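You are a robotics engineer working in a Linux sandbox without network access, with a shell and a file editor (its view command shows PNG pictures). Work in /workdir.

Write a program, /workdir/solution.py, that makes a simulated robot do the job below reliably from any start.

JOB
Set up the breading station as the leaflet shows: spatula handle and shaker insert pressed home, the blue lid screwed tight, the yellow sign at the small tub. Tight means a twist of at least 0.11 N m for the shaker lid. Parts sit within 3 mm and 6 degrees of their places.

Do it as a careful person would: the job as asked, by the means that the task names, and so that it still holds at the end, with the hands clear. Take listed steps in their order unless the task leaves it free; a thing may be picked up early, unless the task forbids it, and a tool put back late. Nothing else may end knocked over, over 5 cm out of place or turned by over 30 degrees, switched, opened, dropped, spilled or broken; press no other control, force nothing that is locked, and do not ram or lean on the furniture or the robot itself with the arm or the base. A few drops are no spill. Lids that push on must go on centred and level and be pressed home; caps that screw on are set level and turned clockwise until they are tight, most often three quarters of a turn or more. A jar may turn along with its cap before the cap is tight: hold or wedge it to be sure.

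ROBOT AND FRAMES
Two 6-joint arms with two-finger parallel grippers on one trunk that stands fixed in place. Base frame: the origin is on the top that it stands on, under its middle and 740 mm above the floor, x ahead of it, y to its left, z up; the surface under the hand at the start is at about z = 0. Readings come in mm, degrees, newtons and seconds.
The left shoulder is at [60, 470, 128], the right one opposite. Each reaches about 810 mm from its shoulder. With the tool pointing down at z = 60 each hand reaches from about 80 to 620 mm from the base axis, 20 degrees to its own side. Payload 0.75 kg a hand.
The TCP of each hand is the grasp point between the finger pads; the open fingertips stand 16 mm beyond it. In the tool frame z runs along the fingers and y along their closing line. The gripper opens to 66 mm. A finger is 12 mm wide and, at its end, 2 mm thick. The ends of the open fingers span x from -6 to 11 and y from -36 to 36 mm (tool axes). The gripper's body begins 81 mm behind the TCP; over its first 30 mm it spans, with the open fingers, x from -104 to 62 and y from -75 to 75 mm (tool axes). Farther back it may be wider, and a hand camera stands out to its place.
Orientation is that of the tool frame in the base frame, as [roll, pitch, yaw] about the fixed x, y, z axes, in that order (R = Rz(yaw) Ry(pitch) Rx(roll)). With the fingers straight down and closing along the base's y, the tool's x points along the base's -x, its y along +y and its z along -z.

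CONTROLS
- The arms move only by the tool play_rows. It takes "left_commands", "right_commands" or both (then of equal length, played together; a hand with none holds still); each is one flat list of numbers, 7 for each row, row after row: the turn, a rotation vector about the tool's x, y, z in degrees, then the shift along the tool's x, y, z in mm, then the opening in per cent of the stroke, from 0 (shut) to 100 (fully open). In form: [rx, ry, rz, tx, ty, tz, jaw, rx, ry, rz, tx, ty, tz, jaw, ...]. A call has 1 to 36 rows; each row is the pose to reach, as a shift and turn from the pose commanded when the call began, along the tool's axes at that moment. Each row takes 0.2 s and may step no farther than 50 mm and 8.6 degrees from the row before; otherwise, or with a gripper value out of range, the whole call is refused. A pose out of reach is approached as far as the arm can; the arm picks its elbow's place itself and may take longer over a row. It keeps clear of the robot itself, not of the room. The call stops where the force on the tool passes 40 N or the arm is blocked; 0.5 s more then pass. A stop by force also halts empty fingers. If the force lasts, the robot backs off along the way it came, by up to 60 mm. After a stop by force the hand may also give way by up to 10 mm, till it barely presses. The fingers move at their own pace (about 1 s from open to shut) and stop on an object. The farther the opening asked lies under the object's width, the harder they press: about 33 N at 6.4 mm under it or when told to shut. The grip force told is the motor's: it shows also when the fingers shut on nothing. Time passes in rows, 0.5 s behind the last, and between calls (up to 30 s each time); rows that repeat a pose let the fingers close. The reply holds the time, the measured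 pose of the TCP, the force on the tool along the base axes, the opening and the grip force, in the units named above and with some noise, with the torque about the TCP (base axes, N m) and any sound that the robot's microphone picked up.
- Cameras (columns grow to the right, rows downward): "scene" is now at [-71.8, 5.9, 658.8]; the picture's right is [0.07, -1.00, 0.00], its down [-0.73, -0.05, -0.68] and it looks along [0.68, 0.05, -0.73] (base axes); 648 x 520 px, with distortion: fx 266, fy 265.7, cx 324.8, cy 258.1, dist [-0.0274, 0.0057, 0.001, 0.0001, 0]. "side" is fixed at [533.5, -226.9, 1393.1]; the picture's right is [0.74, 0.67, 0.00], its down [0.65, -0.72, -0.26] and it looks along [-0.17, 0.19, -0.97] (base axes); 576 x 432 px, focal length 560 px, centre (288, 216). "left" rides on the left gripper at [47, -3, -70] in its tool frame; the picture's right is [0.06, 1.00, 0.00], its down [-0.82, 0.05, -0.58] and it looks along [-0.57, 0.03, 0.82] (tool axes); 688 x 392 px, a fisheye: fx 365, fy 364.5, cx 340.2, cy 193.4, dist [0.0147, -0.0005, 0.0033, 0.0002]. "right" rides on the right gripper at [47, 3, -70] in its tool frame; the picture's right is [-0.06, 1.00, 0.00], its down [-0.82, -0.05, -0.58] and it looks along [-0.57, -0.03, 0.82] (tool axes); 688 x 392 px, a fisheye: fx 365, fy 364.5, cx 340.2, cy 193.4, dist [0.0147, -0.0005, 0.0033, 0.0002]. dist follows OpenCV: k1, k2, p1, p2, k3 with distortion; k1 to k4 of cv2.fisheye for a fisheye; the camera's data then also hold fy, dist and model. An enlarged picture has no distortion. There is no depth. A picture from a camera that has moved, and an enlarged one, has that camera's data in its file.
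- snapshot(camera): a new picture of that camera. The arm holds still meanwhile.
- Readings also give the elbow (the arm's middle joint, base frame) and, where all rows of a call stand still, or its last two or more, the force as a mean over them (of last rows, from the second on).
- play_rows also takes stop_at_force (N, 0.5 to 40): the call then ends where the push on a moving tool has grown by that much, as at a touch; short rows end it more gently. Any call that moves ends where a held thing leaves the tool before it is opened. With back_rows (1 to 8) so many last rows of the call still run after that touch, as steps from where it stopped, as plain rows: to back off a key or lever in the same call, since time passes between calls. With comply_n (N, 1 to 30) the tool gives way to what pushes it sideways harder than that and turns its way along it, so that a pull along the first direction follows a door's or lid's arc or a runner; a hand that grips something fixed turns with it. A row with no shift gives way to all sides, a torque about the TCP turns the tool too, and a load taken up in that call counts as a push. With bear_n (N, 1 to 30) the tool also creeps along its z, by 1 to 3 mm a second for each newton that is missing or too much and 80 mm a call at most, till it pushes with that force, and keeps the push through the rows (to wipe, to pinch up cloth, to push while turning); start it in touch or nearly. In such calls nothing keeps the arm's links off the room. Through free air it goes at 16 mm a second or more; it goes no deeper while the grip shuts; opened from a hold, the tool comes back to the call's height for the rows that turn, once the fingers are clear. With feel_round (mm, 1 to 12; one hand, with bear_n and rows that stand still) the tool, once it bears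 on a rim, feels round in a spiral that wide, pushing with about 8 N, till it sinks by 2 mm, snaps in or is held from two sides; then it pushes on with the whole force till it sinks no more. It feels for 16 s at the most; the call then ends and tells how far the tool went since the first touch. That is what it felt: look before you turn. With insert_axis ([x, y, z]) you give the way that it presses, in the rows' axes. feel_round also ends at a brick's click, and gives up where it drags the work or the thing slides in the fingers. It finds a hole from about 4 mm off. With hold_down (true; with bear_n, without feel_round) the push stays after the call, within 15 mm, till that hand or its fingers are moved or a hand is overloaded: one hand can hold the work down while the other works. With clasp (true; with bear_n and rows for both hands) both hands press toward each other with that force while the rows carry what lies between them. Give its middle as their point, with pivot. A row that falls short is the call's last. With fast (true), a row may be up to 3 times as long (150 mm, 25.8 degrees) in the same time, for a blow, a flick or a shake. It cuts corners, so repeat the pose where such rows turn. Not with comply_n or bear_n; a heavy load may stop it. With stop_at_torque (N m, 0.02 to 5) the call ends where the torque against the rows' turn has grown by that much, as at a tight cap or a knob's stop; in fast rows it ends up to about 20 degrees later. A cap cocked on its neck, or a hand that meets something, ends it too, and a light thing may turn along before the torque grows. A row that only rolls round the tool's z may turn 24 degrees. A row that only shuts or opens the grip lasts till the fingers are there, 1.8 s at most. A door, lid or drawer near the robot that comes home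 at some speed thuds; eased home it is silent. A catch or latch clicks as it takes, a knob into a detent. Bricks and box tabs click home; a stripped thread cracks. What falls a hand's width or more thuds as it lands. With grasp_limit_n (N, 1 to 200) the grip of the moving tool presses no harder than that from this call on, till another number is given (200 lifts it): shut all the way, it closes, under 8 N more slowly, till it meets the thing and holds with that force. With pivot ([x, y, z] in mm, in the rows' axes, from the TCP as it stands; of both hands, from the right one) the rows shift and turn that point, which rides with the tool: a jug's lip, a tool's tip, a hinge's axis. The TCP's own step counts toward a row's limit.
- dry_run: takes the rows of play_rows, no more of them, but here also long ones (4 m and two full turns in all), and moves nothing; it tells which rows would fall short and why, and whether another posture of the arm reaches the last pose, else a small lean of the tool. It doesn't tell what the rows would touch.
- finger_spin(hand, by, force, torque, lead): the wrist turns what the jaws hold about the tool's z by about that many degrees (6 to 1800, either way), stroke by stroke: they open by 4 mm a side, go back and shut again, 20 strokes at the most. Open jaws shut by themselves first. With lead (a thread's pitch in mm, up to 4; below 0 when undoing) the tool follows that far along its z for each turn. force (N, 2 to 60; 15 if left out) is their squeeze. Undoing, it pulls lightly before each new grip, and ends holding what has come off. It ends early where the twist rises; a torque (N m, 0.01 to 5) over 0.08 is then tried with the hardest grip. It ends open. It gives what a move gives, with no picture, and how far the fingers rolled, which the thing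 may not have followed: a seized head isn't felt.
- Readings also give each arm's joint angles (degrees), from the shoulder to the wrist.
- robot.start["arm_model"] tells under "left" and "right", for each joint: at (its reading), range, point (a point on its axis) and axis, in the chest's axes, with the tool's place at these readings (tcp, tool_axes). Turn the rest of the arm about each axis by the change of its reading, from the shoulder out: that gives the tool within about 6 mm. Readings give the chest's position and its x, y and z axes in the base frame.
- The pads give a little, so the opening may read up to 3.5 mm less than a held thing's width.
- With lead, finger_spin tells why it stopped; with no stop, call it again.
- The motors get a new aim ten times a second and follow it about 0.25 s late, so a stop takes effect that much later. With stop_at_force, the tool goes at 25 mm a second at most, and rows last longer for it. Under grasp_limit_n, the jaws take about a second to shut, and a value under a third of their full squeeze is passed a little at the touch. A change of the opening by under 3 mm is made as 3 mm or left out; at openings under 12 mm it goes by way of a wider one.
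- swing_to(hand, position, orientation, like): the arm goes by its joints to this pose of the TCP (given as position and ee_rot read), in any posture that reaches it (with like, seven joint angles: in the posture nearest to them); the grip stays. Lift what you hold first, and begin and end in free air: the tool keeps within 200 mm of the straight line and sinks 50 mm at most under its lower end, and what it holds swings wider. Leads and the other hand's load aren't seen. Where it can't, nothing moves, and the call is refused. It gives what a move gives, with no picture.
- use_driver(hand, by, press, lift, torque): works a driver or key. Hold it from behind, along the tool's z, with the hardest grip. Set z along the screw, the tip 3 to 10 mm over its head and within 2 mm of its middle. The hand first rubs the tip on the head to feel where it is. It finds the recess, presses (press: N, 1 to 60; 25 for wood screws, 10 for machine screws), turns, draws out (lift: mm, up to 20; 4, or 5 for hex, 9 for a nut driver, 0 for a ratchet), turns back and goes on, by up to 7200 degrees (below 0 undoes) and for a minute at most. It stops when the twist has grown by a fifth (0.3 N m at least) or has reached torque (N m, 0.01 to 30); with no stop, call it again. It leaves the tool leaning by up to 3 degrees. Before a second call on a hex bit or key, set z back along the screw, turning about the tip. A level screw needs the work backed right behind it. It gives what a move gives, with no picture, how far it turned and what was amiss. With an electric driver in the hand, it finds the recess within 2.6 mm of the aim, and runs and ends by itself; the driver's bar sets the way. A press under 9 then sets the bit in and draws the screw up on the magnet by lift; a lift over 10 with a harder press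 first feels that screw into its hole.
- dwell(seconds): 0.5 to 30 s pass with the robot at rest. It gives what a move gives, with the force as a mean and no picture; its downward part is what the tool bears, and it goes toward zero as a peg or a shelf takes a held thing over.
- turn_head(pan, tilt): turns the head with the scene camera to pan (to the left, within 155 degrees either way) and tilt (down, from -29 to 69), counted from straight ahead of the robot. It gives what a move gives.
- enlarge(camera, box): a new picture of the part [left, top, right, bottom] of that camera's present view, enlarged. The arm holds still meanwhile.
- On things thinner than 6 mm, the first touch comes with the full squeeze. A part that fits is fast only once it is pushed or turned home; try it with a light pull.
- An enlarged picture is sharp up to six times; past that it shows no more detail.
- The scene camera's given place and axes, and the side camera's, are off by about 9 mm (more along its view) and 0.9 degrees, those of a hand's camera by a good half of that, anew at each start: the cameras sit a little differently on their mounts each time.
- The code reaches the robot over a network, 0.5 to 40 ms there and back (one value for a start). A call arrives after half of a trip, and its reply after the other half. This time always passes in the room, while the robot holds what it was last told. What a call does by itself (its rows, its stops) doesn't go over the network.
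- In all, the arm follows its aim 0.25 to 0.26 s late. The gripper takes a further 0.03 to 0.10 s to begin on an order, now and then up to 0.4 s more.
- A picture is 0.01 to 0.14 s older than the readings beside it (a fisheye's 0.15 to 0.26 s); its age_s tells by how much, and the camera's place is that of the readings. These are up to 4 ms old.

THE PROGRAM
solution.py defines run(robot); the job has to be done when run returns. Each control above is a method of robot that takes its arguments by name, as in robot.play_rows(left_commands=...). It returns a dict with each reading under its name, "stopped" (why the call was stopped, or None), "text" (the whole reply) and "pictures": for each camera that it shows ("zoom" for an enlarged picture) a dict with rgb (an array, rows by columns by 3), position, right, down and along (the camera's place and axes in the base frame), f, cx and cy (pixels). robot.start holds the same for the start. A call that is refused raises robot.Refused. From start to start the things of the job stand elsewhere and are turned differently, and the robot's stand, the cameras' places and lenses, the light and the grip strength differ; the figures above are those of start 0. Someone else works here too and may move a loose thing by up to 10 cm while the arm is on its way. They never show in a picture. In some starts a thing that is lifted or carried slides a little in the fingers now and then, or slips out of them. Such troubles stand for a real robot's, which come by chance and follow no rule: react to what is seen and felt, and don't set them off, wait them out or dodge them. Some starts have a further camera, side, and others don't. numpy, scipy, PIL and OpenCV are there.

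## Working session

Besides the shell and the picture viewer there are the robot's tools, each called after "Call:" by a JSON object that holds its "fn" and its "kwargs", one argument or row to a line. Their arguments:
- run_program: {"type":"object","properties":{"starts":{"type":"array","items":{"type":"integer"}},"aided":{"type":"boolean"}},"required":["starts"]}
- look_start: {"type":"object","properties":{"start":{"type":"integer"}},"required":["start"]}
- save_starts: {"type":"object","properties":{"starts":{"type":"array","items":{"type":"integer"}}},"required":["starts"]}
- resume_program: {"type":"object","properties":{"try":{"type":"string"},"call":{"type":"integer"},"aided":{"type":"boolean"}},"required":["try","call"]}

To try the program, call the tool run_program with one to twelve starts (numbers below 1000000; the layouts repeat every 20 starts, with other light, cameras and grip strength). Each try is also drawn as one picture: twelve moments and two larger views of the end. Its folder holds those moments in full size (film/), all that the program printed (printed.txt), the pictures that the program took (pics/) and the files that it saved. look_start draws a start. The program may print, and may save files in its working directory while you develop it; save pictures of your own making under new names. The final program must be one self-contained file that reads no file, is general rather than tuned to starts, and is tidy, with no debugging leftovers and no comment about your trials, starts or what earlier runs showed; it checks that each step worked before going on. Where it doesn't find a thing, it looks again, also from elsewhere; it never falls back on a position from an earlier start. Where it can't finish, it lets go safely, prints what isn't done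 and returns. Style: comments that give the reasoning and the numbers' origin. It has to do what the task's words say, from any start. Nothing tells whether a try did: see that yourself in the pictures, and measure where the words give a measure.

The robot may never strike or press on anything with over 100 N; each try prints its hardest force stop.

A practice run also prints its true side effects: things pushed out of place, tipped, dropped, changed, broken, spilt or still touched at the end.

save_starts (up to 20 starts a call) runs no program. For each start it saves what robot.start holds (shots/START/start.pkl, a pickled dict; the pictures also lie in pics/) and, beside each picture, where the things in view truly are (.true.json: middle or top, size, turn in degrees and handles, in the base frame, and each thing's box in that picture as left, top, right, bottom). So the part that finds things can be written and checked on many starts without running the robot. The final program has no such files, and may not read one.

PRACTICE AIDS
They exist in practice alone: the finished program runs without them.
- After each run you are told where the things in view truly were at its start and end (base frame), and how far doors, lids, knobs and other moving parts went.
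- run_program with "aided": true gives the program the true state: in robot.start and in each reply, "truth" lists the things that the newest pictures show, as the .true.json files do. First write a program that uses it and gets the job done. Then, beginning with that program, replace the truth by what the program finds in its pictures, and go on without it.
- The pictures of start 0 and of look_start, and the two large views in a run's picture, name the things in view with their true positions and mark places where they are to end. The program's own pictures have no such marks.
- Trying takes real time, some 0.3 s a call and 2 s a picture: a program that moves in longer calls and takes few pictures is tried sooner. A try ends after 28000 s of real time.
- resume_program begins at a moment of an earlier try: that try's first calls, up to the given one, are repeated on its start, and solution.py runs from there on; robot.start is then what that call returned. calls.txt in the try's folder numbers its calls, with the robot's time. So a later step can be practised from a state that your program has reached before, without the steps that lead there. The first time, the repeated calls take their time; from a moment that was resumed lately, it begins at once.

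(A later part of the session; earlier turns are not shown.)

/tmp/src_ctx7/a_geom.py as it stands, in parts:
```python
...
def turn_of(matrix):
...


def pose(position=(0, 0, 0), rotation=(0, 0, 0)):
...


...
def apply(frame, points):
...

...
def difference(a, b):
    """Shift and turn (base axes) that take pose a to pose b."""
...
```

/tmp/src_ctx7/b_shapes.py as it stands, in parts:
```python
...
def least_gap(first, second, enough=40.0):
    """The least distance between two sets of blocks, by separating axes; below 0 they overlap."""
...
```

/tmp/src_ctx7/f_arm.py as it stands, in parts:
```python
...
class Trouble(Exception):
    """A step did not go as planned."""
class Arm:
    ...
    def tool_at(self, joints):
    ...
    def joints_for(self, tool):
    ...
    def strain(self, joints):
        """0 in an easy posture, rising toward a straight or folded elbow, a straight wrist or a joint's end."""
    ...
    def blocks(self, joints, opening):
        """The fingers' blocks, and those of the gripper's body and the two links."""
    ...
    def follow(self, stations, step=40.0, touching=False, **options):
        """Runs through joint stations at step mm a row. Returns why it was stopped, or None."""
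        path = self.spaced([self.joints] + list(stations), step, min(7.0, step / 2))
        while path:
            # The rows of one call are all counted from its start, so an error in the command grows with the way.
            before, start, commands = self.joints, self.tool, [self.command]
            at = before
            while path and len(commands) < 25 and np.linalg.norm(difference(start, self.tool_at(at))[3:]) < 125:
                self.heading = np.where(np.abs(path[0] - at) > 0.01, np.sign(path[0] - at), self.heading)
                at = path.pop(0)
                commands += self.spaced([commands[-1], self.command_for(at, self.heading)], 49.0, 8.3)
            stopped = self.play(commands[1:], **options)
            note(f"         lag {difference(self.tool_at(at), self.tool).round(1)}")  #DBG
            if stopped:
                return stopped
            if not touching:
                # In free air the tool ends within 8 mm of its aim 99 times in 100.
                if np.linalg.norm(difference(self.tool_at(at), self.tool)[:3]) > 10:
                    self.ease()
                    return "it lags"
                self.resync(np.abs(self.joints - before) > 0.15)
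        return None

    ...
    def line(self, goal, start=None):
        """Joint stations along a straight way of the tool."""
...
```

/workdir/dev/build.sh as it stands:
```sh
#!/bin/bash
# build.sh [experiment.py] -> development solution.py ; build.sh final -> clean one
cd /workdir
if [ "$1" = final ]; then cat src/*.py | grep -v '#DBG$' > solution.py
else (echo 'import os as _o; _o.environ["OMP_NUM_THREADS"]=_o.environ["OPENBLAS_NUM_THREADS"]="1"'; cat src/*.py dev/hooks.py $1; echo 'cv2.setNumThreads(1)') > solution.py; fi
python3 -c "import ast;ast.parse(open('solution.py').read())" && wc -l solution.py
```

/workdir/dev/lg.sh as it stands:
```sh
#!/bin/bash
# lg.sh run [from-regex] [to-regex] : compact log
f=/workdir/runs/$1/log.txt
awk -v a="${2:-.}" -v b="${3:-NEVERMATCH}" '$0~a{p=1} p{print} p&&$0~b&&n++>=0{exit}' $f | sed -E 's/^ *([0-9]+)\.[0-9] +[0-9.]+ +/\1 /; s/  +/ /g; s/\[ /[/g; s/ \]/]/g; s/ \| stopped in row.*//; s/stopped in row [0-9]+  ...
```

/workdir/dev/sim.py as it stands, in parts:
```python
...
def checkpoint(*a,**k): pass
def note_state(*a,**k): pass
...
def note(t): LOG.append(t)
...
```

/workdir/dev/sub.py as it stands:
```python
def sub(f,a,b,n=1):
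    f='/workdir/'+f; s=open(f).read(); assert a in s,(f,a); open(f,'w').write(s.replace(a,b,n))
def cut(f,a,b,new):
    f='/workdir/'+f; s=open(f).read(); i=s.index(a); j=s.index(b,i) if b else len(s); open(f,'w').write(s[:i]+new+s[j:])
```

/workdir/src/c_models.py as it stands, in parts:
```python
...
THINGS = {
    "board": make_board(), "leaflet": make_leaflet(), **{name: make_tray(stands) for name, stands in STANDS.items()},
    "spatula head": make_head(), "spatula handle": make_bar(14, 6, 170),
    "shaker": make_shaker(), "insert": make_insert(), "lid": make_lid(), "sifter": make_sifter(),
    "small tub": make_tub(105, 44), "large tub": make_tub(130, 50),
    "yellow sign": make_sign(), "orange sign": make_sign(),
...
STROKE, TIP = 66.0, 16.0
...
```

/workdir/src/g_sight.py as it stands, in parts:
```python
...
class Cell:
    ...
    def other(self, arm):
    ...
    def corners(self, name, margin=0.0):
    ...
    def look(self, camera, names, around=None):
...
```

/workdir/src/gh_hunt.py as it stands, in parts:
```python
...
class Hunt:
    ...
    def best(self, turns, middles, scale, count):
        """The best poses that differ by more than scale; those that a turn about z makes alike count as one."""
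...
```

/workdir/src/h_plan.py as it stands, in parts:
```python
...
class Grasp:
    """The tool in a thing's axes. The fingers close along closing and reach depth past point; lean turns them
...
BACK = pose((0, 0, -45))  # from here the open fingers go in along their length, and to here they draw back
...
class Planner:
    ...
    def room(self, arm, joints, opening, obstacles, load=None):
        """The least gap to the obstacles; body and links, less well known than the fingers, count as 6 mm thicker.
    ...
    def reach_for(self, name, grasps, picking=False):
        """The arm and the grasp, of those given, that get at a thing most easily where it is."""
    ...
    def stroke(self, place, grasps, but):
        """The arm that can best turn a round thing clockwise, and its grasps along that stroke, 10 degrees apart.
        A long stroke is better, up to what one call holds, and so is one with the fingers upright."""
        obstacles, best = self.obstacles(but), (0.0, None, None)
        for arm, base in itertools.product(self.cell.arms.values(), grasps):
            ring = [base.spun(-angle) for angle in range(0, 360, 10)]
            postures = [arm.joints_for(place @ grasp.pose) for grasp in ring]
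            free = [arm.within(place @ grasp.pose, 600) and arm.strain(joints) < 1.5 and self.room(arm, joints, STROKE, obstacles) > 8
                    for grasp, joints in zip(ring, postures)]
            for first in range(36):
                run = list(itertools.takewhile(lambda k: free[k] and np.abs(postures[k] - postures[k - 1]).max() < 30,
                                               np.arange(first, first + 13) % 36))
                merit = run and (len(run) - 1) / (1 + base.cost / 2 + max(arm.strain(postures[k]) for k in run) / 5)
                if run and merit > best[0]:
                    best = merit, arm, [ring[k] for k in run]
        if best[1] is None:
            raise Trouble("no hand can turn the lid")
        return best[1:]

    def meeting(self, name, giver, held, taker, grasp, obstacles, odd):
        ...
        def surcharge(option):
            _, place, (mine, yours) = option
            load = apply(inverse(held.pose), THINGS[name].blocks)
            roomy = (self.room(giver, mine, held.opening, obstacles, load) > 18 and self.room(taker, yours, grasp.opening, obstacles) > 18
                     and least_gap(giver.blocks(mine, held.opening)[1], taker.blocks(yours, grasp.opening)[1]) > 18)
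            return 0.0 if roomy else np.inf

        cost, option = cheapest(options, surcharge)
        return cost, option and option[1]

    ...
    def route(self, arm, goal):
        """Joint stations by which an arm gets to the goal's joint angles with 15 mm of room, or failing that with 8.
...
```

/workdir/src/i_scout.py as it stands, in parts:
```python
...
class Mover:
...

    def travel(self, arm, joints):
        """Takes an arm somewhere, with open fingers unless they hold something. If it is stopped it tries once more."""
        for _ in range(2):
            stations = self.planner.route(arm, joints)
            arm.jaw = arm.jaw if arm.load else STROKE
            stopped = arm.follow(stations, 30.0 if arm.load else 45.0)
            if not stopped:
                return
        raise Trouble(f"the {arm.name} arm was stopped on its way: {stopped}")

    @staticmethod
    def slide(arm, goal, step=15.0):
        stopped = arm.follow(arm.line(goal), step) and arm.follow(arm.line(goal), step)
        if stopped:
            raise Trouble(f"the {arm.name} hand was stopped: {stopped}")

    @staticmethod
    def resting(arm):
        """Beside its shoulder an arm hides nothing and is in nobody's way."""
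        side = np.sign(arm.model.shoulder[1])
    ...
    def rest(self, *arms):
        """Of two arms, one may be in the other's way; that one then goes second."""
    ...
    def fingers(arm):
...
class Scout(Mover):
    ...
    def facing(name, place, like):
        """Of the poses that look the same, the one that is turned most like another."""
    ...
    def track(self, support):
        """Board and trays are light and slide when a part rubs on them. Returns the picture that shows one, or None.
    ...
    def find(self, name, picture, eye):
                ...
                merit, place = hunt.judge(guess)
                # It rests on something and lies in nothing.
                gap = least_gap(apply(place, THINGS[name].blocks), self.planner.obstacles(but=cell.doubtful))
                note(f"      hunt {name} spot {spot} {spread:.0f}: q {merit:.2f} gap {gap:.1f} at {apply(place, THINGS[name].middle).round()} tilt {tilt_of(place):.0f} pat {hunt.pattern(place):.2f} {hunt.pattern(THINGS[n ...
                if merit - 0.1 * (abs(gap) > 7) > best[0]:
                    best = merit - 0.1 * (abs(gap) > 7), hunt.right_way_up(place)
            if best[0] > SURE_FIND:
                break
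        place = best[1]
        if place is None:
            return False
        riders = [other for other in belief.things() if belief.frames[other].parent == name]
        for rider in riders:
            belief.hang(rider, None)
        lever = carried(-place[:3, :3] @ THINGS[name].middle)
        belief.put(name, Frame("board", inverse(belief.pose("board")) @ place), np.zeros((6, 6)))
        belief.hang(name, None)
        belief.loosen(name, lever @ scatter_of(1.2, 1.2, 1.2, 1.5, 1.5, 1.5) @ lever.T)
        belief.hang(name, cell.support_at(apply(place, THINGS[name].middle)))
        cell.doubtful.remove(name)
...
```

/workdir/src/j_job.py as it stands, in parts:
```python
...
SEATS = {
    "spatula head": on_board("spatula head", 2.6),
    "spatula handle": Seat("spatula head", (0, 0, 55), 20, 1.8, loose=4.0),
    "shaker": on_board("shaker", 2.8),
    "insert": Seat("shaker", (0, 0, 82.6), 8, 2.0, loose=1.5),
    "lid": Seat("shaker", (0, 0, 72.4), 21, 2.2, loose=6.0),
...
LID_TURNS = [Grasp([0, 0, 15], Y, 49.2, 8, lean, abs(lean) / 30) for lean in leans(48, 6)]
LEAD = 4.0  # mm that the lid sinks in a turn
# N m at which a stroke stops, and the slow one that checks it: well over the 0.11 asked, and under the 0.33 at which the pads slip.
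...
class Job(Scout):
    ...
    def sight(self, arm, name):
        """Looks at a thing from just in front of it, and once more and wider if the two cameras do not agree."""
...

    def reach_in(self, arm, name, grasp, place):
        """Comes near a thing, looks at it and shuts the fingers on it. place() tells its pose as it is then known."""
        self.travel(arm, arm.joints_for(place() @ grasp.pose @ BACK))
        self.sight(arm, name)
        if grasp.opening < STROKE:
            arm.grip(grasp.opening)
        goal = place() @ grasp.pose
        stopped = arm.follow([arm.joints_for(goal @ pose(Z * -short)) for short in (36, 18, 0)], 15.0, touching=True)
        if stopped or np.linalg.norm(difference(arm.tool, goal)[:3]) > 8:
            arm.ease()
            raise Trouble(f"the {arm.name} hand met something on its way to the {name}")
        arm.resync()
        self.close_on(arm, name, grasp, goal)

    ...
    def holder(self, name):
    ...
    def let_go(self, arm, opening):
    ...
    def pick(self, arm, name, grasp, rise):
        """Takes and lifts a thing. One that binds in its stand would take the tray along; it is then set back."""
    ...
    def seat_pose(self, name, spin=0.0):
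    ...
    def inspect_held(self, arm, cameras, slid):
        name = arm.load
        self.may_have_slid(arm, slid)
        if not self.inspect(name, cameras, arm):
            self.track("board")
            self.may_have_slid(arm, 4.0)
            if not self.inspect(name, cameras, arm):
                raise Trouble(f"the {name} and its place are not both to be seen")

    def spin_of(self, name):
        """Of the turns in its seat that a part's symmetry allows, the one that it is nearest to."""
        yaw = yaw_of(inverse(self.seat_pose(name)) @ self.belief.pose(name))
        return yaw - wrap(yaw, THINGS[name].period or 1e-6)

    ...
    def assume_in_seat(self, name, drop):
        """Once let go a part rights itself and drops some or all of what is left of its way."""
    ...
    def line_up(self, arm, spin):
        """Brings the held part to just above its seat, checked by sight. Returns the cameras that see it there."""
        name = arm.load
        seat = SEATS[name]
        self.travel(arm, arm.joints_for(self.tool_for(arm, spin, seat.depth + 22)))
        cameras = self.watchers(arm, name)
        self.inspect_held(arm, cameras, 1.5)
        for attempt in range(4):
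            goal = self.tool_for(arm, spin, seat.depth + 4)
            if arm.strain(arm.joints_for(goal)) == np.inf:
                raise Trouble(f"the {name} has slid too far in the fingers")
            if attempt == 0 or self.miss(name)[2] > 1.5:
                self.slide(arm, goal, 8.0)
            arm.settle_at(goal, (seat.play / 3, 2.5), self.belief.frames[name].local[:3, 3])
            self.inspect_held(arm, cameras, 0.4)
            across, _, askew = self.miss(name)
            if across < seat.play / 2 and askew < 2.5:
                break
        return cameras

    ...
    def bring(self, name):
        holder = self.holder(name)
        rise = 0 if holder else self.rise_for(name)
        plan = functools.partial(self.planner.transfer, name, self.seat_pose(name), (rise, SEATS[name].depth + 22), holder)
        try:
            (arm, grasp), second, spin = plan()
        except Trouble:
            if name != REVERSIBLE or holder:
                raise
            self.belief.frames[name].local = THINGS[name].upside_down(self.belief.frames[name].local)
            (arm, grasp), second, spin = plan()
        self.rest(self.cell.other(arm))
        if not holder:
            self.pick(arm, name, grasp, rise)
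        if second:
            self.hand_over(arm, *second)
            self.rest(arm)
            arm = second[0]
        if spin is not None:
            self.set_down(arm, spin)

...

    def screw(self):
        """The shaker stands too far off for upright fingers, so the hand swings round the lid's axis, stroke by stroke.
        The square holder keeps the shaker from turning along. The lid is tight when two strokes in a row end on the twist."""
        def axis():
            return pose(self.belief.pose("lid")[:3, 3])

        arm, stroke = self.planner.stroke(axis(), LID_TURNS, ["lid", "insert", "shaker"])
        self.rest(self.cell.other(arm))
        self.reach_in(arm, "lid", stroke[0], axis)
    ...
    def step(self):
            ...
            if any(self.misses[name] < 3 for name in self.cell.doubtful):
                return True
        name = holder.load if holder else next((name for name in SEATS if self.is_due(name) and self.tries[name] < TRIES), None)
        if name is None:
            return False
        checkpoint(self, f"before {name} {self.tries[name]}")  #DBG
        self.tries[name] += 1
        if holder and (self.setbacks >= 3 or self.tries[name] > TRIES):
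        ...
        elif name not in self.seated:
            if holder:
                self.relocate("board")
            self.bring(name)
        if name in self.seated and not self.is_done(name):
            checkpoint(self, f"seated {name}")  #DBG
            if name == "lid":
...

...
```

```bash
cd /workdir && W=210 dev/lg.sh 023_start2015 "seated lid" "before lid 1" | grep -v "nudge\|picture" | sed -n 17,26p;  W=165 dev/lg.sh 023_start2019 "before shaker 3" "NEVER" | grep  "TROUBLE\|NOTE\|plan\|SEATED\|slid \[-\?[0-9][0-9]" | head -30
```

```text
433 STATE lid vs shaker sd [0.31 0.27 0.25 0.34 0.37 1.46]; truth-est [-0.4 -0. 0.5] yaw 0 tilt 0/0 age 0
435 #309 r 5 F[0.5, -1.5, 0.5] T[0.02, -0.09, -0.11] w65.5 
435 lag [0.5 -2.6 -7.6 -0.7 0.3 0.]
436 #310 r 8 {'stop_at_force': 0.5} F[-0.7, -1.9, -1.1] T[0.07, 0.03, 0.0] w65.5 : the force on the tool changed by as much as was asked; the commanded pose now lies on the row's line, as far along as the tool 
436 TROUBLE the right hand met something on its way to the lid
436 === CHECKPOINT trouble 310 call 310
438 #311 r 4 F[-14.2, -13.2, -4.2] T[0.01, -0.1, 0.05] w65.5 
438 lag [-1.5 0.1 -0.9 -0.3 0.3 -0.2]
438 route right via 0 margin 15; ends 17 40
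443 #312 r 22 F[4.6, -2.8, 4.4] T[-0.04, -0.14, 0.1] w65.5 
404 NOTE found shaker q 0.92 at [186 -53 25] tilt 90 truth-est [-2. 1.4 0.4] tilt 90
416 plan shaker: odd True 115 picks 206 places, direct 2.9
460 SEATED shaker fast False
477 plan insert: odd False 314 picks 110 places, direct 4.1
477 plan insert: handover inf after 0
533 SEATED insert fast True
551 plan lid: odd False 280 picks 107 places, direct 3.0
590 SEATED lid fast False
733 plan small tub: odd False 116 picks 165 places, direct 0.0
738 TROUBLE the small tub is not where it was
751 NOTE found small tub q 1.06 at [302 486 29] tilt 0 truth-est [5.1 2.6 -2.8] tilt 0
757 plan small tub: odd False 145 picks 165 places, direct 0.0
786 SEATED small tub fast False
793 plan large tub: odd False 140 picks 166 places, direct 0.0
823 TROUBLE the large tub slipped out of the fingers
853 NOTE found large tub q 0.90 at [344 45 36] tilt 0 truth-est [-0.2 0.5 0.4] tilt 0
865 SEATED large tub fast False by review
865 plan sifter: odd False 30 picks 39 places, direct 1.2
899 SEATED sifter fast False
907 plan yellow sign: odd False 121 picks 146 places, direct 0.1
949 SEATED yellow sign fast False
963 plan orange sign: odd False 123 picks 173 places, direct 0.5
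1000 SEATED orange sign fast False
```

```bash
cd /workdir && sed -n 38,125p src/e_belief.py
```

```text
    @property
    def local(self):
        return self.true.tool(self.joints)

    def slope(self):
        links = unit(np.diff(self.true.chain(self.joints)[1][1:4], axis=0))
        return np.c_[self.true.jacobian(self.joints), np.r_[links.T, np.zeros((3, 2))]]

    def correct(self, step):
        self.zeros = self.zeros + step[:6]
        self.true.upper += step[6]
        self.true.fore += step[7]


class Belief:
    def __init__(self):
        self.frames, self.slots, self.covariance = {}, {}, np.zeros((0, 0))

    def put(self, name, frame, scatter):
        """Enters a frame whose errors have nothing to do with any others."""
        if name not in self.slots:
            self.slots[name] = slice(len(self.covariance), len(self.covariance) + frame.size)
            self.covariance = np.pad(self.covariance, (0, frame.size))
        slot = self.slots[name]
        self.covariance[slot], self.covariance[:, slot] = 0, 0
        self.covariance[slot, slot], self.frames[name] = scatter, frame

    def forget(self, name):
        del self.frames[name]

    def loosen(self, name, scatter):
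        self.covariance[self.slots[name], self.slots[name]] += scatter

    def pose(self, name):
        return np.eye(4) if name is None else self.pose(self.frames[name].parent) @ self.frames[name].local

    def traced(self, name):
        """A frame's pose, and how it depends on all the errors."""
        if name is None:
            return np.eye(4), np.zeros((6, len(self.covariance)))
        frame = self.frames[name]
        parent, slope = self.traced(frame.parent)
        own = parent @ frame.local
        slope = carried(own[:3, 3] - parent[:3, 3]) @ slope
        slope[:, self.slots[name]] += in_axes(parent) @ frame.slope()
        return own, slope

    def relative(self, name, base):
        """The same for one frame as seen from another."""
        (own, slope), (other, other_slope) = self.traced(name), self.traced(base)
        return inverse(other) @ own, in_axes(other).T @ (slope - carried(own[:3, 3] - other[:3, 3]) @ other_slope)

    def scatter(self, name, base):
        slope = self.relative(name, base)[1]
        return slope @ self.covariance @ slope.T

    def hang(self, name, parent):
        """Lets a frame ride with another parent from now on, keeping what is known of it."""
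        local, slope = self.relative(name, parent)
        change = np.eye(len(self.covariance))
        change[self.slots[name]] = slope
        self.covariance, self.frames[name] = change @ self.covariance @ change.T, Frame(parent, local)

    def learn(self, slope, scatter, information, evidence):
        """Takes in a measurement of a relative pose that had the given slope and was expected with that scatter."""
        gain = self.covariance @ slope.T @ np.linalg.inv(np.eye(6) + information @ scatter)
        for name, frame in self.frames.items():
            frame.correct(gain[self.slots[name]] @ evidence)
        shrunk = self.covariance - gain @ information @ slope @ self.covariance
        self.covariance = (shrunk + shrunk.T) / 2

    def assume(self, name, base, expected, scatter):
        """Takes in what is known without looking, such as that a thing stands on the table."""
        local, slope = self.relative(name, base)
        information = np.linalg.inv(scatter)
        self.learn(slope, slope @ self.covariance @ slope.T, information, information @ difference(local, expected))

    def rides_on(self, name, parent):
        return name is not None and (name == parent or self.rides_on(self.frames[name].parent, parent))

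    def root(self, name):
        return name if self.frames[name].parent is None else self.root(self.frames[name].parent)

    def things(self):
        return [name for name in THINGS if name in self.frames]

    def blocks(self, names):
        return np.concatenate([np.zeros((0, 8, 3))] + [apply(self.pose(name), THINGS[name].blocks) for name in names])
```

```bash
cd /workdir && cat > /tmp/p6.py <<'EOF'
exec(open('/workdir/dev/sub.py').read())
f='src/f_arm.py'
sub(f,'''                # In free air the tool ends within 8 mm of its aim 99 times in 100.
                if np.linalg.norm(difference(self.tool_at(at), self.tool)[:3]) > 10:''','''                # In free air the tool ends within 8 mm of its aim 99 times in 100, and hardly ever beyond 11.
                if np.linalg.norm(difference(self.tool_at(at), self.tool)[:3]) > 13:''')
f='src/i_scout.py'
cut(f,'''    def travel(self, arm, joints):''','''    @staticmethod
    def resting''','''    def travel(self, arm, joints):
        """Takes an arm somewhere, with open fingers unless they hold something."""
        stations = self.planner.route(arm, joints)
        arm.jaw = arm.jaw if arm.load else STROKE
        stopped = arm.follow(stations, 30.0 if arm.load else 45.0)
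        if stopped:
            raise Trouble(f"the {arm.name} arm was stopped on its way: {stopped}")

    @staticmethod
    def slide(arm, goal, step=15.0):
        stopped = arm.follow(arm.line(goal), step)
        if stopped:
            raise Trouble(f"the {arm.name} hand was stopped: {stopped}")

''')
sub(f,'''        place = best[1]
        if place is None:
            return False
''','''        if best[1] is None:
            return False
        place = self.facing(name, best[1], last)
''')
f='src/h_plan.py'
sub(f,'''            roomy = (self.room(giver, mine, held.opening, obstacles, load) > 18 and self.room(taker, yours, grasp.opening, obstacles) > 18
                     and least_gap(giver.blocks(mine, held.opening)[1], taker.blocks(yours, grasp.opening)[1]) > 18)
            return 0.0 if roomy else np.inf
''','''            roomy = (self.room(giver, mine, held.opening, obstacles, load) > 18 and self.room(taker, yours, grasp.opening, obstacles) > 18
                     and least_gap(giver.blocks(mine, held.opening)[1], taker.blocks(yours, grasp.opening)[1]) > 18)
            # One hand has to come and the other to go, each along its fingers.
            afar = ((arm, arm.joints_for(place @ hold.pose @ BACK @ BACK)) for arm, hold in ((giver, held), (taker, grasp)))
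            return 0.0 if roomy and all(self.room(arm, joints, STROKE, obstacles) > 15 for arm, joints in afar) else np.inf
''')
f='src/j_job.py'
sub(f,'''        self.travel(arm, arm.joints_for(place() @ grasp.pose @ BACK))
        self.sight(arm, name)
''','''        self.travel(arm, self.standoff(arm, name, place() @ grasp.pose))
        self.sight(arm, name)
''')
sub(f,'''        if stopped or np.linalg.norm(difference(arm.tool, goal)[:3]) > 8:
''','''        short = difference(arm.tool, goal)[:3]
        if stopped or short @ goal[:3, 2] > 7 or np.linalg.norm(short) > 12:
''')
sub(f,'''    def reach_in(self''','''    def standoff(self, arm, name, tool):
        """Joint angles from which to go in to a grasp. A loose thing may be moved meanwhile, so if it can be,
        the fingers wait higher than its top."""
        top, obstacles = self.cell.corners(name)[:, 2].max(), self.planner.obstacles(arm=self.cell.other(arm))
        for back in (45, 60, 75, 90):
            joints = arm.joints_for(tool @ pose(Z * -back))
            if arm.strain(joints) == np.inf or self.planner.room(arm, joints, STROKE, obstacles) < 4:
                break
            if arm.blocks(joints, STROKE)[0][..., 2].min() > top + 6:
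                return joints
        return arm.joints_for(tool @ BACK)

    def reach_in(self''')
sub(f,'''                raise Trouble(f"the {name} and its place are not both to be seen")
''','''                raise Trouble(f"the {name} and its place are not both to be seen")
        # The plan leaves the hand some millimetres of room round the seat, which a bigger slide would use up.
        slip = self.belief.frames[name].local @ arm.grasp.pose
        if np.linalg.norm(apply(slip, arm.grasp.pad) - arm.grasp.pad) > 9 or np.linalg.norm(turn_of(slip)) > 9:
            raise Trouble(f"the {name} has slid in the fingers")
''')
sub(f,'''                raise Trouble(f"the {name} has slid too far in the fingers")''','''                raise Trouble(f"the {arm.name} hand cannot reach the {name}'s place")''')
sub(f,'''        if not holder:
            self.pick(arm, name, grasp, rise)
''','''        if holder:
            arm.grasp = grasp
        else:
            self.pick(arm, name, grasp, rise)
''')
sub(f,'''    def screw(self):''','''    def upright(self):
        return self.seat_pose("spatula head") @ SEATS["spatula handle"].local

    def leans(self):
        """The head has a millimetre of play in its holder. So the spatula may lean by 3 degrees, with the handle's middle 5 mm off."""
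        middle = THINGS["spatula handle"].middle
        return np.linalg.norm((apply(self.belief.pose("spatula handle"), middle) - apply(self.upright(), middle))[:2]) > 2.2

    def straighten(self):
        """The fingers shut where the handle's top belongs and so set the spatula upright, as it stays on its blunt edge."""
        name = "spatula handle"
        arm, grasp = self.planner.reach_for(name, HANDLE_TOPS, True)
        self.rest(self.cell.other(arm))
        self.reach_in(arm, name, grasp, self.upright)
        self.assume_in_seat("spatula head", 0.0)
        self.assume_in_seat(name, 0.0)
        self.let_go(arm, grasp.opening)
        self.track("board")
        self.inspect_spatula(arm)

    def screw(self):''')
sub(f,'''        self.inspect_spatula(arm)
''','''        for camera, around in (("scene", np.r_[self.cell.corners(name, 15), self.cell.corners("spatula head", 15)]), (arm.name, None)):
            self.cell.look(camera, ["board", name, "spatula head"], around)
        note(f"NOTE straightened {difference(self.upright(), self.belief.pose(name)).round(1)} still {self.leans()}"); note_state(self, name)  #DBG
''')
sub(f,'''LEAD = 4.0''','''HANDLE_TOPS = [Grasp([0, 0, height], Y, 6, 10, lean, (160 - height) / 20, play=36) for height in (160, 130) for lean in leans(90, 15)]
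LEAD = 4.0''')
sub(f,'''                return True
        name = holder.load if holder else''','''                return True
            if "spatula handle" in self.fast - set(self.cell.doubtful) and self.leans() and self.tries["upright"] < 4:
                self.tries["upright"] += 1
                self.straighten()
                return True
        name = holder.load if holder else''')
EOF
python3 /tmp/p6.py; cat dev/sim.py | head -40
```

```text
# kinematic dry run of the job over layouts: no vision, no physics
exec(open('/workdir/dev/lib.py').read()); exec(open('/workdir/dev/hooks.py').read()); os.makedirs('/tmp/w',exist_ok=True); os.chdir('/tmp/w')
class Fake:
    def __init__(s,st): s.start=st; s.Refused=KeyError; s.calls=0
ROWS=[0]; WORST=[]
def follow(self, stations, step=40.0, touching=False, **o):
    ROWS[0]+=len(self.spaced([self.joints]+list(stations),step,min(7.0,step/2)))+3
    bad=[j for j in stations if self.strain(j)==np.inf]
    if bad: WORST.append(f'strain {self.name} {bad[0].round()}')
    self.linkage.reading=stations[-1]-self.linkage.zeros; self.opening=self.jaw if self.jaw or not self.load else self.opening
Arm.follow=follow; Arm.settle_at=lambda *a,**k:None; Arm.ease=lambda s:None
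def bear(s,*a,**k): s.cell.sounds='snap'
Arm.bear=bear
def grip(s,o,**k): s.jaw=s.opening=o
Arm.grip=grip
def close_on(s,arm,name,grasp,goal): arm.jaw=0; arm.opening=grasp.width-1
Job.screw=lambda s:s.fast.add("lid")
Job.close_on=close_on
Cell.look=lambda s,c,names,around=None:{n:True for n in names}
Scout.track=lambda s,n:True; Cell.lose=lambda s,n:None; Scout.survey=lambda s,**k:s.rest(*s.arms.values()); Cell.call=lambda *a,**k:{}
def checkpoint(*a,**k): pass
def note_state(*a,**k): pass
LOG=[]
def note(t): LOG.append(t)
def show(arm,g,T):
    t=T@g.pose; return f"{arm.name[0]} w{g.width:.0f} z{apply(g.pose,g.pad)[2]:.0f} L{np.degrees(np.arccos(-t[2,2])):.0f}"
def setup(s,seed=0):
    job=Job(Fake(pickle.load(open(f'/workdir/shots/{s%20}/start.pkl','rb')))); b=job.belief
    tr=truth_of(s); tr.setdefault('leaflet',flat_pose(623,-33,0,-90))
    rnd=np.random.default_rng(s+100*seed)
    for n,T in tr.items(): b.put(n,Frame(None,T),np.eye(6)*.01)
    for t,ns in CARGO.items():
        for n in ns: b.hang(n,t)
    for a in job.arms.values(): a.linkage.zeros=rnd.normal(size=6)*[1,1,1,2.3,1.2,2.3]
    b.assume=lambda *a:None
    job.clear_view(); return job
if __name__=='__main__':
  for s in [int(a) for a in sys.argv[1:]]:
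    job=setup(s); ROWS[0]=0; t=time.process_time(); LOG.clear(); WORST.clear(); out=[]
    for a in job.arms.values():
```

```bash
cd /workdir && python3 - <<'EOF'
exec(open('/workdir/dev/sub.py').read())
sub('dev/sim.py','def checkpoint(','Job.leans=lambda s:s.tries["upright"]<1+("orange sign" in s.seated)\ndef checkpoint(')
EOF
sed -n 42,60p dev/sim.py; (python3 dev/sim.py 0 1 2 3 4 5 6 7 8 9 > /tmp/s0.txt 2>&1 &); python3 dev/sim.py 10 11 12 13 14 15 16 17 18 19 > /tmp/s1.txt 2>&1; sleep 15; cat /tmp/s0.txt /tmp/s1.txt | cut -c1-170
```

```text
        try: job.calibrate(a); job.rest(a)
        except Trouble as e: out.append(f'CAL {e}')
    for n in SEATS:
        k=len(LOG)
        try: job.step()
        except Trouble as e:
            out.append(f'[{n}: {e}]')
            if job.holder(n): job.belief.put(n,Frame(SEATS[n].base,SEATS[n].local),np.eye(6)); job.seated.add(n)
        pl=[l for l in LOG[k:] if 'plan' in l]
        if pl: out.append(n[-6:]+' '+'/'.join(l.split()[-1] if 'direct' in l else l.split()[-3] for l in pl)+'!'*sum('margin 8' in l for l in LOG[k:]))
    print(s,f'{time.process_time()-t:.0f}s rows {ROWS[0]}',' '.join(out),WORST[:3],flush=True)
0 22s rows 1702 a head inf/3.7 handle 5.1/4.3 insert 0.3 lid 3.8 ll tub 1.7 ge tub 0.0 sifter 0.0! w sign 0.7 e sign 0.0 []
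1 20s rows 1706 a head inf/3.7 handle 5.3/4.3 insert 0.4 lid 3.9 ll tub 1.8 ge tub 0.0 sifter 0.0! w sign 0.7 e sign 0.0 []
2 23s rows 1669 a head inf/3.7 handle 5.0/4.3 insert 0.4 lid 3.9 ll tub 1.8 ge tub 0.1 sifter 0.0! w sign 0.7 e sign 0.0 []
3 23s rows 1672 a head inf/3.7 handle 6.2/4.3 insert 0.3 lid 3.8 ll tub 2.4 ge tub 0.1 sifter 0.0! w sign 0.8 e sign 0.6 []
4 21s rows 1690 a head inf/3.7 handle 4.9/4.3 insert 0.3 lid 3.8 ll tub 2.4 ge tub 0.0 sifter 0.0! w sign 0.6 e sign 0.0 []
5 22s rows 1657 a head inf/3.7 handle 5.4/4.3 insert 0.4 lid 3.9 ll tub 1.8 ge tub 0.0 sifter 0.0! w sign 0.7 e sign 0.0 []
6 22s rows 1712 a head inf/3.7 handle 4.9/4.3 insert 0.4 lid 3.9 ll tub 1.8 ge tub 0.3 sifter 0.0! w sign 0.7 e sign 0.0 []
7 21s rows 1700 a head inf/3.7 handle 4.8/4.3 insert 0.3 lid 3.8 ll tub 1.7 ge tub 0.0 sifter 0.0! w sign 0.7 e sign 0.0 []
8 22s rows 1676 a head inf/3.7 handle 5.3/4.3 insert 0.4 lid 3.9 ll tub 1.9 ge tub 0.1 sifter 0.0! w sign 0.7 e sign 0.0 []
9 14s rows 1561 a head 0.8 handle 1.5 insert 0.1 lid 2.1 ll tub 1.0 ge tub 0.5 sifter 0.7 w sign 0.0 e sign 0.0 []
10 26s rows 1733 a head inf/3.7 handle inf/4.3 insert 1.2 lid 4.8/inf ll tub 3.0 ge tub 0.0 sifter 0.0! w sign 1.2 e sign 0.0 []
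11 12s rows 1551 a head 0.8 handle 1.6 insert 0.1 lid 2.1 ll tub 1.0 ge tub 0.3 sifter 0.3 w sign 0.0 e sign 0.0 []
12 26s rows 1703 a head inf/3.7 handle inf/4.3 insert 1.1 lid 5.2/inf ll tub 3.0 ge tub 0.0 sifter 0.0! w sign 1.2 e sign 0.0 []
13 13s rows 1557 a head 1.6 handle 2.2 insert 0.2 lid 3.0 ll tub 1.9 ge tub 0.1 sifter 0.2 w sign 0.1 e sign 0.0 []
14 21s rows 1666 a head inf/3.7 handle 5.3/4.3 insert 0.4 lid 4.0 ll tub 1.8 ge tub 0.1 sifter 0.0! w sign 0.7 e sign 0.0 []
15 13s rows 1570 a head 1.5 handle 2.3 insert 0.2 lid 2.9 ll tub 1.3 ge tub 0.0 sifter 0.2 w sign 0.1 e sign 0.0 []
16 21s rows 1669 a head inf/3.7 handle 5.7/4.3 insert 0.3 lid 3.8 ll tub 1.7 ge tub 0.0 sifter 0.0! w sign 0.6 e sign 0.0 []
17 19s rows 1676 a head 0.3 handle 1.2 insert 0.0 lid 1.2 ll tub 0.1 ge tub 0.1 sifter 0.0 w sign 3.4 e sign 0.0 []
18 26s rows 1737 a head inf/3.7 handle inf/4.3 insert 1.3 lid 4.2/inf ll tub 3.1 ge tub 0.0 sifter 0.0! w sign 1.2 e sign 0.0 []
19 27s rows 1745 a head inf/3.7 handle inf/4.3 insert 1.2 lid 4.1/inf ll tub 3.0 ge tub 0.0 sifter 0.0! w sign 1.2 e sign 0.1 []
```

```bash
cd /workdir
dev/build.sh
```

```text
2760 solution.py
```

Call:
{"fn": "run_program", "kwargs": {
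  "starts": [2003,2010,2019,209],
  "aided": true
}}

```text
start 2003: the program ran to its end; ended at 830 s after 638 calls; force stops 0; side effects: none; picture: runs/024_start2003/film.png
truly, at the start (base frame, mm): breading board middle [323.0, 117.0, 27.0], turned -90.0 degrees; small breading tub middle [250.0, 534.0, 26.0], turned -95.0 degrees; mayo sign middle [230.0, 415.0, 25.0], turned -95.0 degrees; large breading tub middle [414.0, 510.0, 29.0], turned -95.0 degrees; crumbs sign middle [310.0, 409.0, 25.0], turned -95.0 degrees; crumb sifter middle [392.0, -149.0, 33.0], turned -81.0 degrees; spatula head middle [305.0, -271.0, 42.0], turned -81.0 degrees; herb shaker middle [270.0, -148.0, 50.0], turned -81.0 degrees; spatula handle middle [427.0, -259.0, 89.0], turned -81.0 degrees; shaker insert middle [189.0, -166.0, 10.0], turned -81.0 degrees; shaker lid middle [211.0, -264.0, 17.0], turned -81.0 degrees; utensil tray middle [315.0, -207.0, 22.0], turned -81.0 degrees; breading station leaflet middle [573.0, 117.0, 133.0], turned -90.0 degrees; tub tray middle [336.0, 482.0, 7.0], turned -95.0 degrees
truly, at the end (base frame, mm): breading board middle [249.0, 150.0, 27.0], turned -89.0 degrees; small breading tub middle [230.0, 232.0, 34.0], turned -89.0 degrees; mayo sign middle [146.0, 231.0, 33.0], turned -89.0 degrees; large breading tub middle [232.0, 77.0, 37.0], turned -89.0 degrees; crumbs sign middle [148.0, 75.0, 33.0], turned -89.0 degrees; crumb sifter middle [231.0, 76.0, 45.0], turned -89.0 degrees; spatula head middle [331.0, 236.0, 50.0], turned -90.0 degrees; herb shaker middle [333.0, 78.0, 58.0], turned -90.0 degrees; spatula handle middle [331.0, 236.0, 152.0], turned -89.0 degrees; shaker insert middle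 [333.0, 78.0, 101.0], turned -167.0 degrees; shaker lid middle [333.0, 78.0, 97.0], turned 46.0 degrees; tub tray middle [335.0, 482.0, 7.0], turned -95.0 degrees
The station is set up.
cpu 115 pictures 236

start 2010: the program ran to its end; ended at 902 s after 701 calls; force stops 0; side effects: none; picture: runs/024_start2010/film.png
truly, at the start (base frame, mm): breading board middle [373.0, 117.0, 27.0], turned -90.0 degrees; small breading tub middle [281.0, 503.0, 26.0], turned -80.0 degrees; mayo sign middle [292.0, 383.0, 25.0], turned -80.0 degrees; large breading tub middle [445.0, 522.0, 29.0], turned -80.0 degrees; crumbs sign middle [371.0, 397.0, 25.0], turned -80.0 degrees; crumb sifter middle [431.0, -181.0, 33.0], turned -85.0 degrees; spatula head middle [336.0, -297.0, 42.0], turned -85.0 degrees; herb shaker middle [310.0, -172.0, 50.0], turned -85.0 degrees; spatula handle middle [459.0, -294.0, 89.0], turned -85.0 degrees; shaker insert middle [228.0, -184.0, 10.0], turned -85.0 degrees; shaker lid middle [243.0, -283.0, 17.0], turned -85.0 degrees; utensil tray middle [351.0, -233.0, 22.0], turned -85.0 degrees; breading station leaflet middle [623.0, 117.0, 133.0], turned -90.0 degrees; tub tray middle [377.0, 474.0, 7.0], turned -80.0 degrees
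truly, at the end (base frame, mm): breading board middle [373.0, 118.0, 27.0], turned -90.0 degrees; small breading tub middle [354.0, 200.0, 34.0], turned -90.0 degrees; mayo sign middle [271.0, 200.0, 33.0], turned -90.0 degrees; large breading tub middle [353.0, 44.0, 37.0], turned -90.0 degrees; crumbs sign middle [271.0, 44.0, 33.0], turned -90.0 degrees; crumb sifter middle [353.0, 45.0, 45.0], turned -90.0 degrees; spatula head middle [455.0, 203.0, 50.0], turned -90.0 degrees; herb shaker middle [456.0, 44.0, 58.0], turned -91.0 degrees; spatula handle middle [456.0, 203.0, 152.0], turned -89.0 degrees; shaker insert middle [456.0, 44.0, 101.0], turned 167.0 degrees; shaker lid middle [456.0, 44.0, 97.0], turned -4.0 degrees; tub tray middle [377.0, 474.0, 7.0], turned -80.0 degrees
the lid is not where it was
the large tub does not sit right
The station is set up.
cpu 115 pictures 248

start 2019: the program ran to its end; ended at 821 s after 618 calls; force stops 0; side effects: none; picture: runs/024_start2019/film.png
truly, at the start (base frame, mm): breading board middle [373.0, 117.0, 27.0], turned -90.0 degrees; small breading tub middle [264.0, 508.0, 26.0], turned -82.0 degrees; mayo sign middle [270.0, 388.0, 25.0], turned -82.0 degrees; large breading tub middle [429.0, 520.0, 29.0], turned -82.0 degrees; crumbs sign middle [349.0, 399.0, 25.0], turned -82.0 degrees; crumb sifter middle [435.0, -158.0, 33.0], turned -81.0 degrees; spatula head middle [347.0, -279.0, 42.0], turned -81.0 degrees; herb shaker middle [313.0, -156.0, 50.0], turned -81.0 degrees; spatula handle middle [469.0, -269.0, 89.0], turned -81.0 degrees; shaker insert middle [232.0, -173.0, 10.0], turned -81.0 degrees; shaker lid middle [253.0, -271.0, 17.0], turned -81.0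 degrees; utensil tray middle [358.0, -215.0, 22.0], turned -81.0 degrees; breading station leaflet middle [623.0, 117.0, 133.0], turned -90.0 degrees; tub tray middle [359.0, 476.0, 7.0], turned -82.0 degrees
truly, at the end (base frame, mm): breading board middle [374.0, 117.0, 27.0], turned -90.0 degrees; small breading tub middle [355.0, 200.0, 34.0], turned -90.0 degrees; mayo sign middle [272.0, 199.0, 33.0], turned -90.0 degrees; large breading tub middle [354.0, 44.0, 37.0], turned -90.0 degrees; crumbs sign middle [272.0, 42.0, 33.0], turned -90.0 degrees; crumb sifter middle [354.0, 45.0, 45.0], turned -90.0 degrees; spatula head middle [456.0, 202.0, 50.0], turned -90.0 degrees; herb shaker middle [457.0, 43.0, 58.0], turned -90.0 degrees; spatula handle middle [456.0, 202.0, 152.0], turned -89.0 degrees; shaker insert middle [457.0, 43.0, 101.0], turned 13.0 degrees; shaker lid middle [457.0, 43.0, 97.0], turned -72.0 degrees; tub tray middle [358.0, 476.0, 7.0], turned -83.0 degrees
the fingers did not get the large tub
The station is set up.
cpu 108 pictures 229

start 209: the program ran to its end; ended at 856 s after 657 calls; force stops 0; side effects: none; picture: runs/024_start209/film.png
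truly, at the start (base frame, mm): breading board middle [373.0, -33.0, 27.0], turned -90.0 degrees; small breading tub middle [242.0, 335.0, 26.0], turned -74.0 degrees; mayo sign middle [264.0, 216.0, 25.0], turned -74.0 degrees; large breading tub middle [403.0, 369.0, 29.0], turned -74.0 degrees; crumbs sign middle [341.0, 238.0, 25.0], turned -74.0 degrees; crumb sifter middle [432.0, -290.0, 33.0], turned -83.0 degrees; spatula head middle [340.0, -409.0, 42.0], turned -83.0 degrees; herb shaker middle [310.0, -284.0, 50.0], turned -83.0 degrees; spatula handle middle [462.0, -402.0, 89.0], turned -83.0 degrees; shaker insert middle [228.0, -299.0, 10.0], turned -83.0 degrees; shaker lid middle [246.0, -398.0, 17.0], turned -83.0 degrees; utensil tray middle [353.0, -345.0, 22.0], turned -83.0 degrees; breading station leaflet middle [634.0, -24.0, 133.0], turned -90.0 degrees; tub tray middle [340.0, 315.0, 7.0], turned -74.0 degrees
truly, at the end (base frame, mm): breading board middle [373.0, -32.0, 27.0], turned -90.0 degrees; small breading tub middle [354.0, 50.0, 34.0], turned -90.0 degrees; mayo sign middle [272.0, 49.0, 33.0], turned -90.0 degrees; large breading tub middle [355.0, -107.0, 37.0], turned -90.0 degrees; crumbs sign middle [271.0, -107.0, 33.0], turned -91.0 degrees; crumb sifter middle [354.0, -109.0, 45.0], turned -90.0 degrees; spatula head middle [456.0, 52.0, 50.0], turned -89.0 degrees; herb shaker middle [456.0, -107.0, 58.0], turned -90.0 degrees; spatula handle middle [456.0, 52.0, 152.0], turned -90.0 degrees; shaker insert middle [456.0, -107.0, 101.0], turned 104.0 degrees; shaker lid middle [456.0, -107.0, 97.0], turned -88.0 degrees; utensil tray middle [351.0, -345.0, 22.0], turned -83.0 degrees; tub tray middle [341.0,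 315.0, 7.0], turned -74.0 degrees
The station is set up.
cpu 87 pictures 231
```

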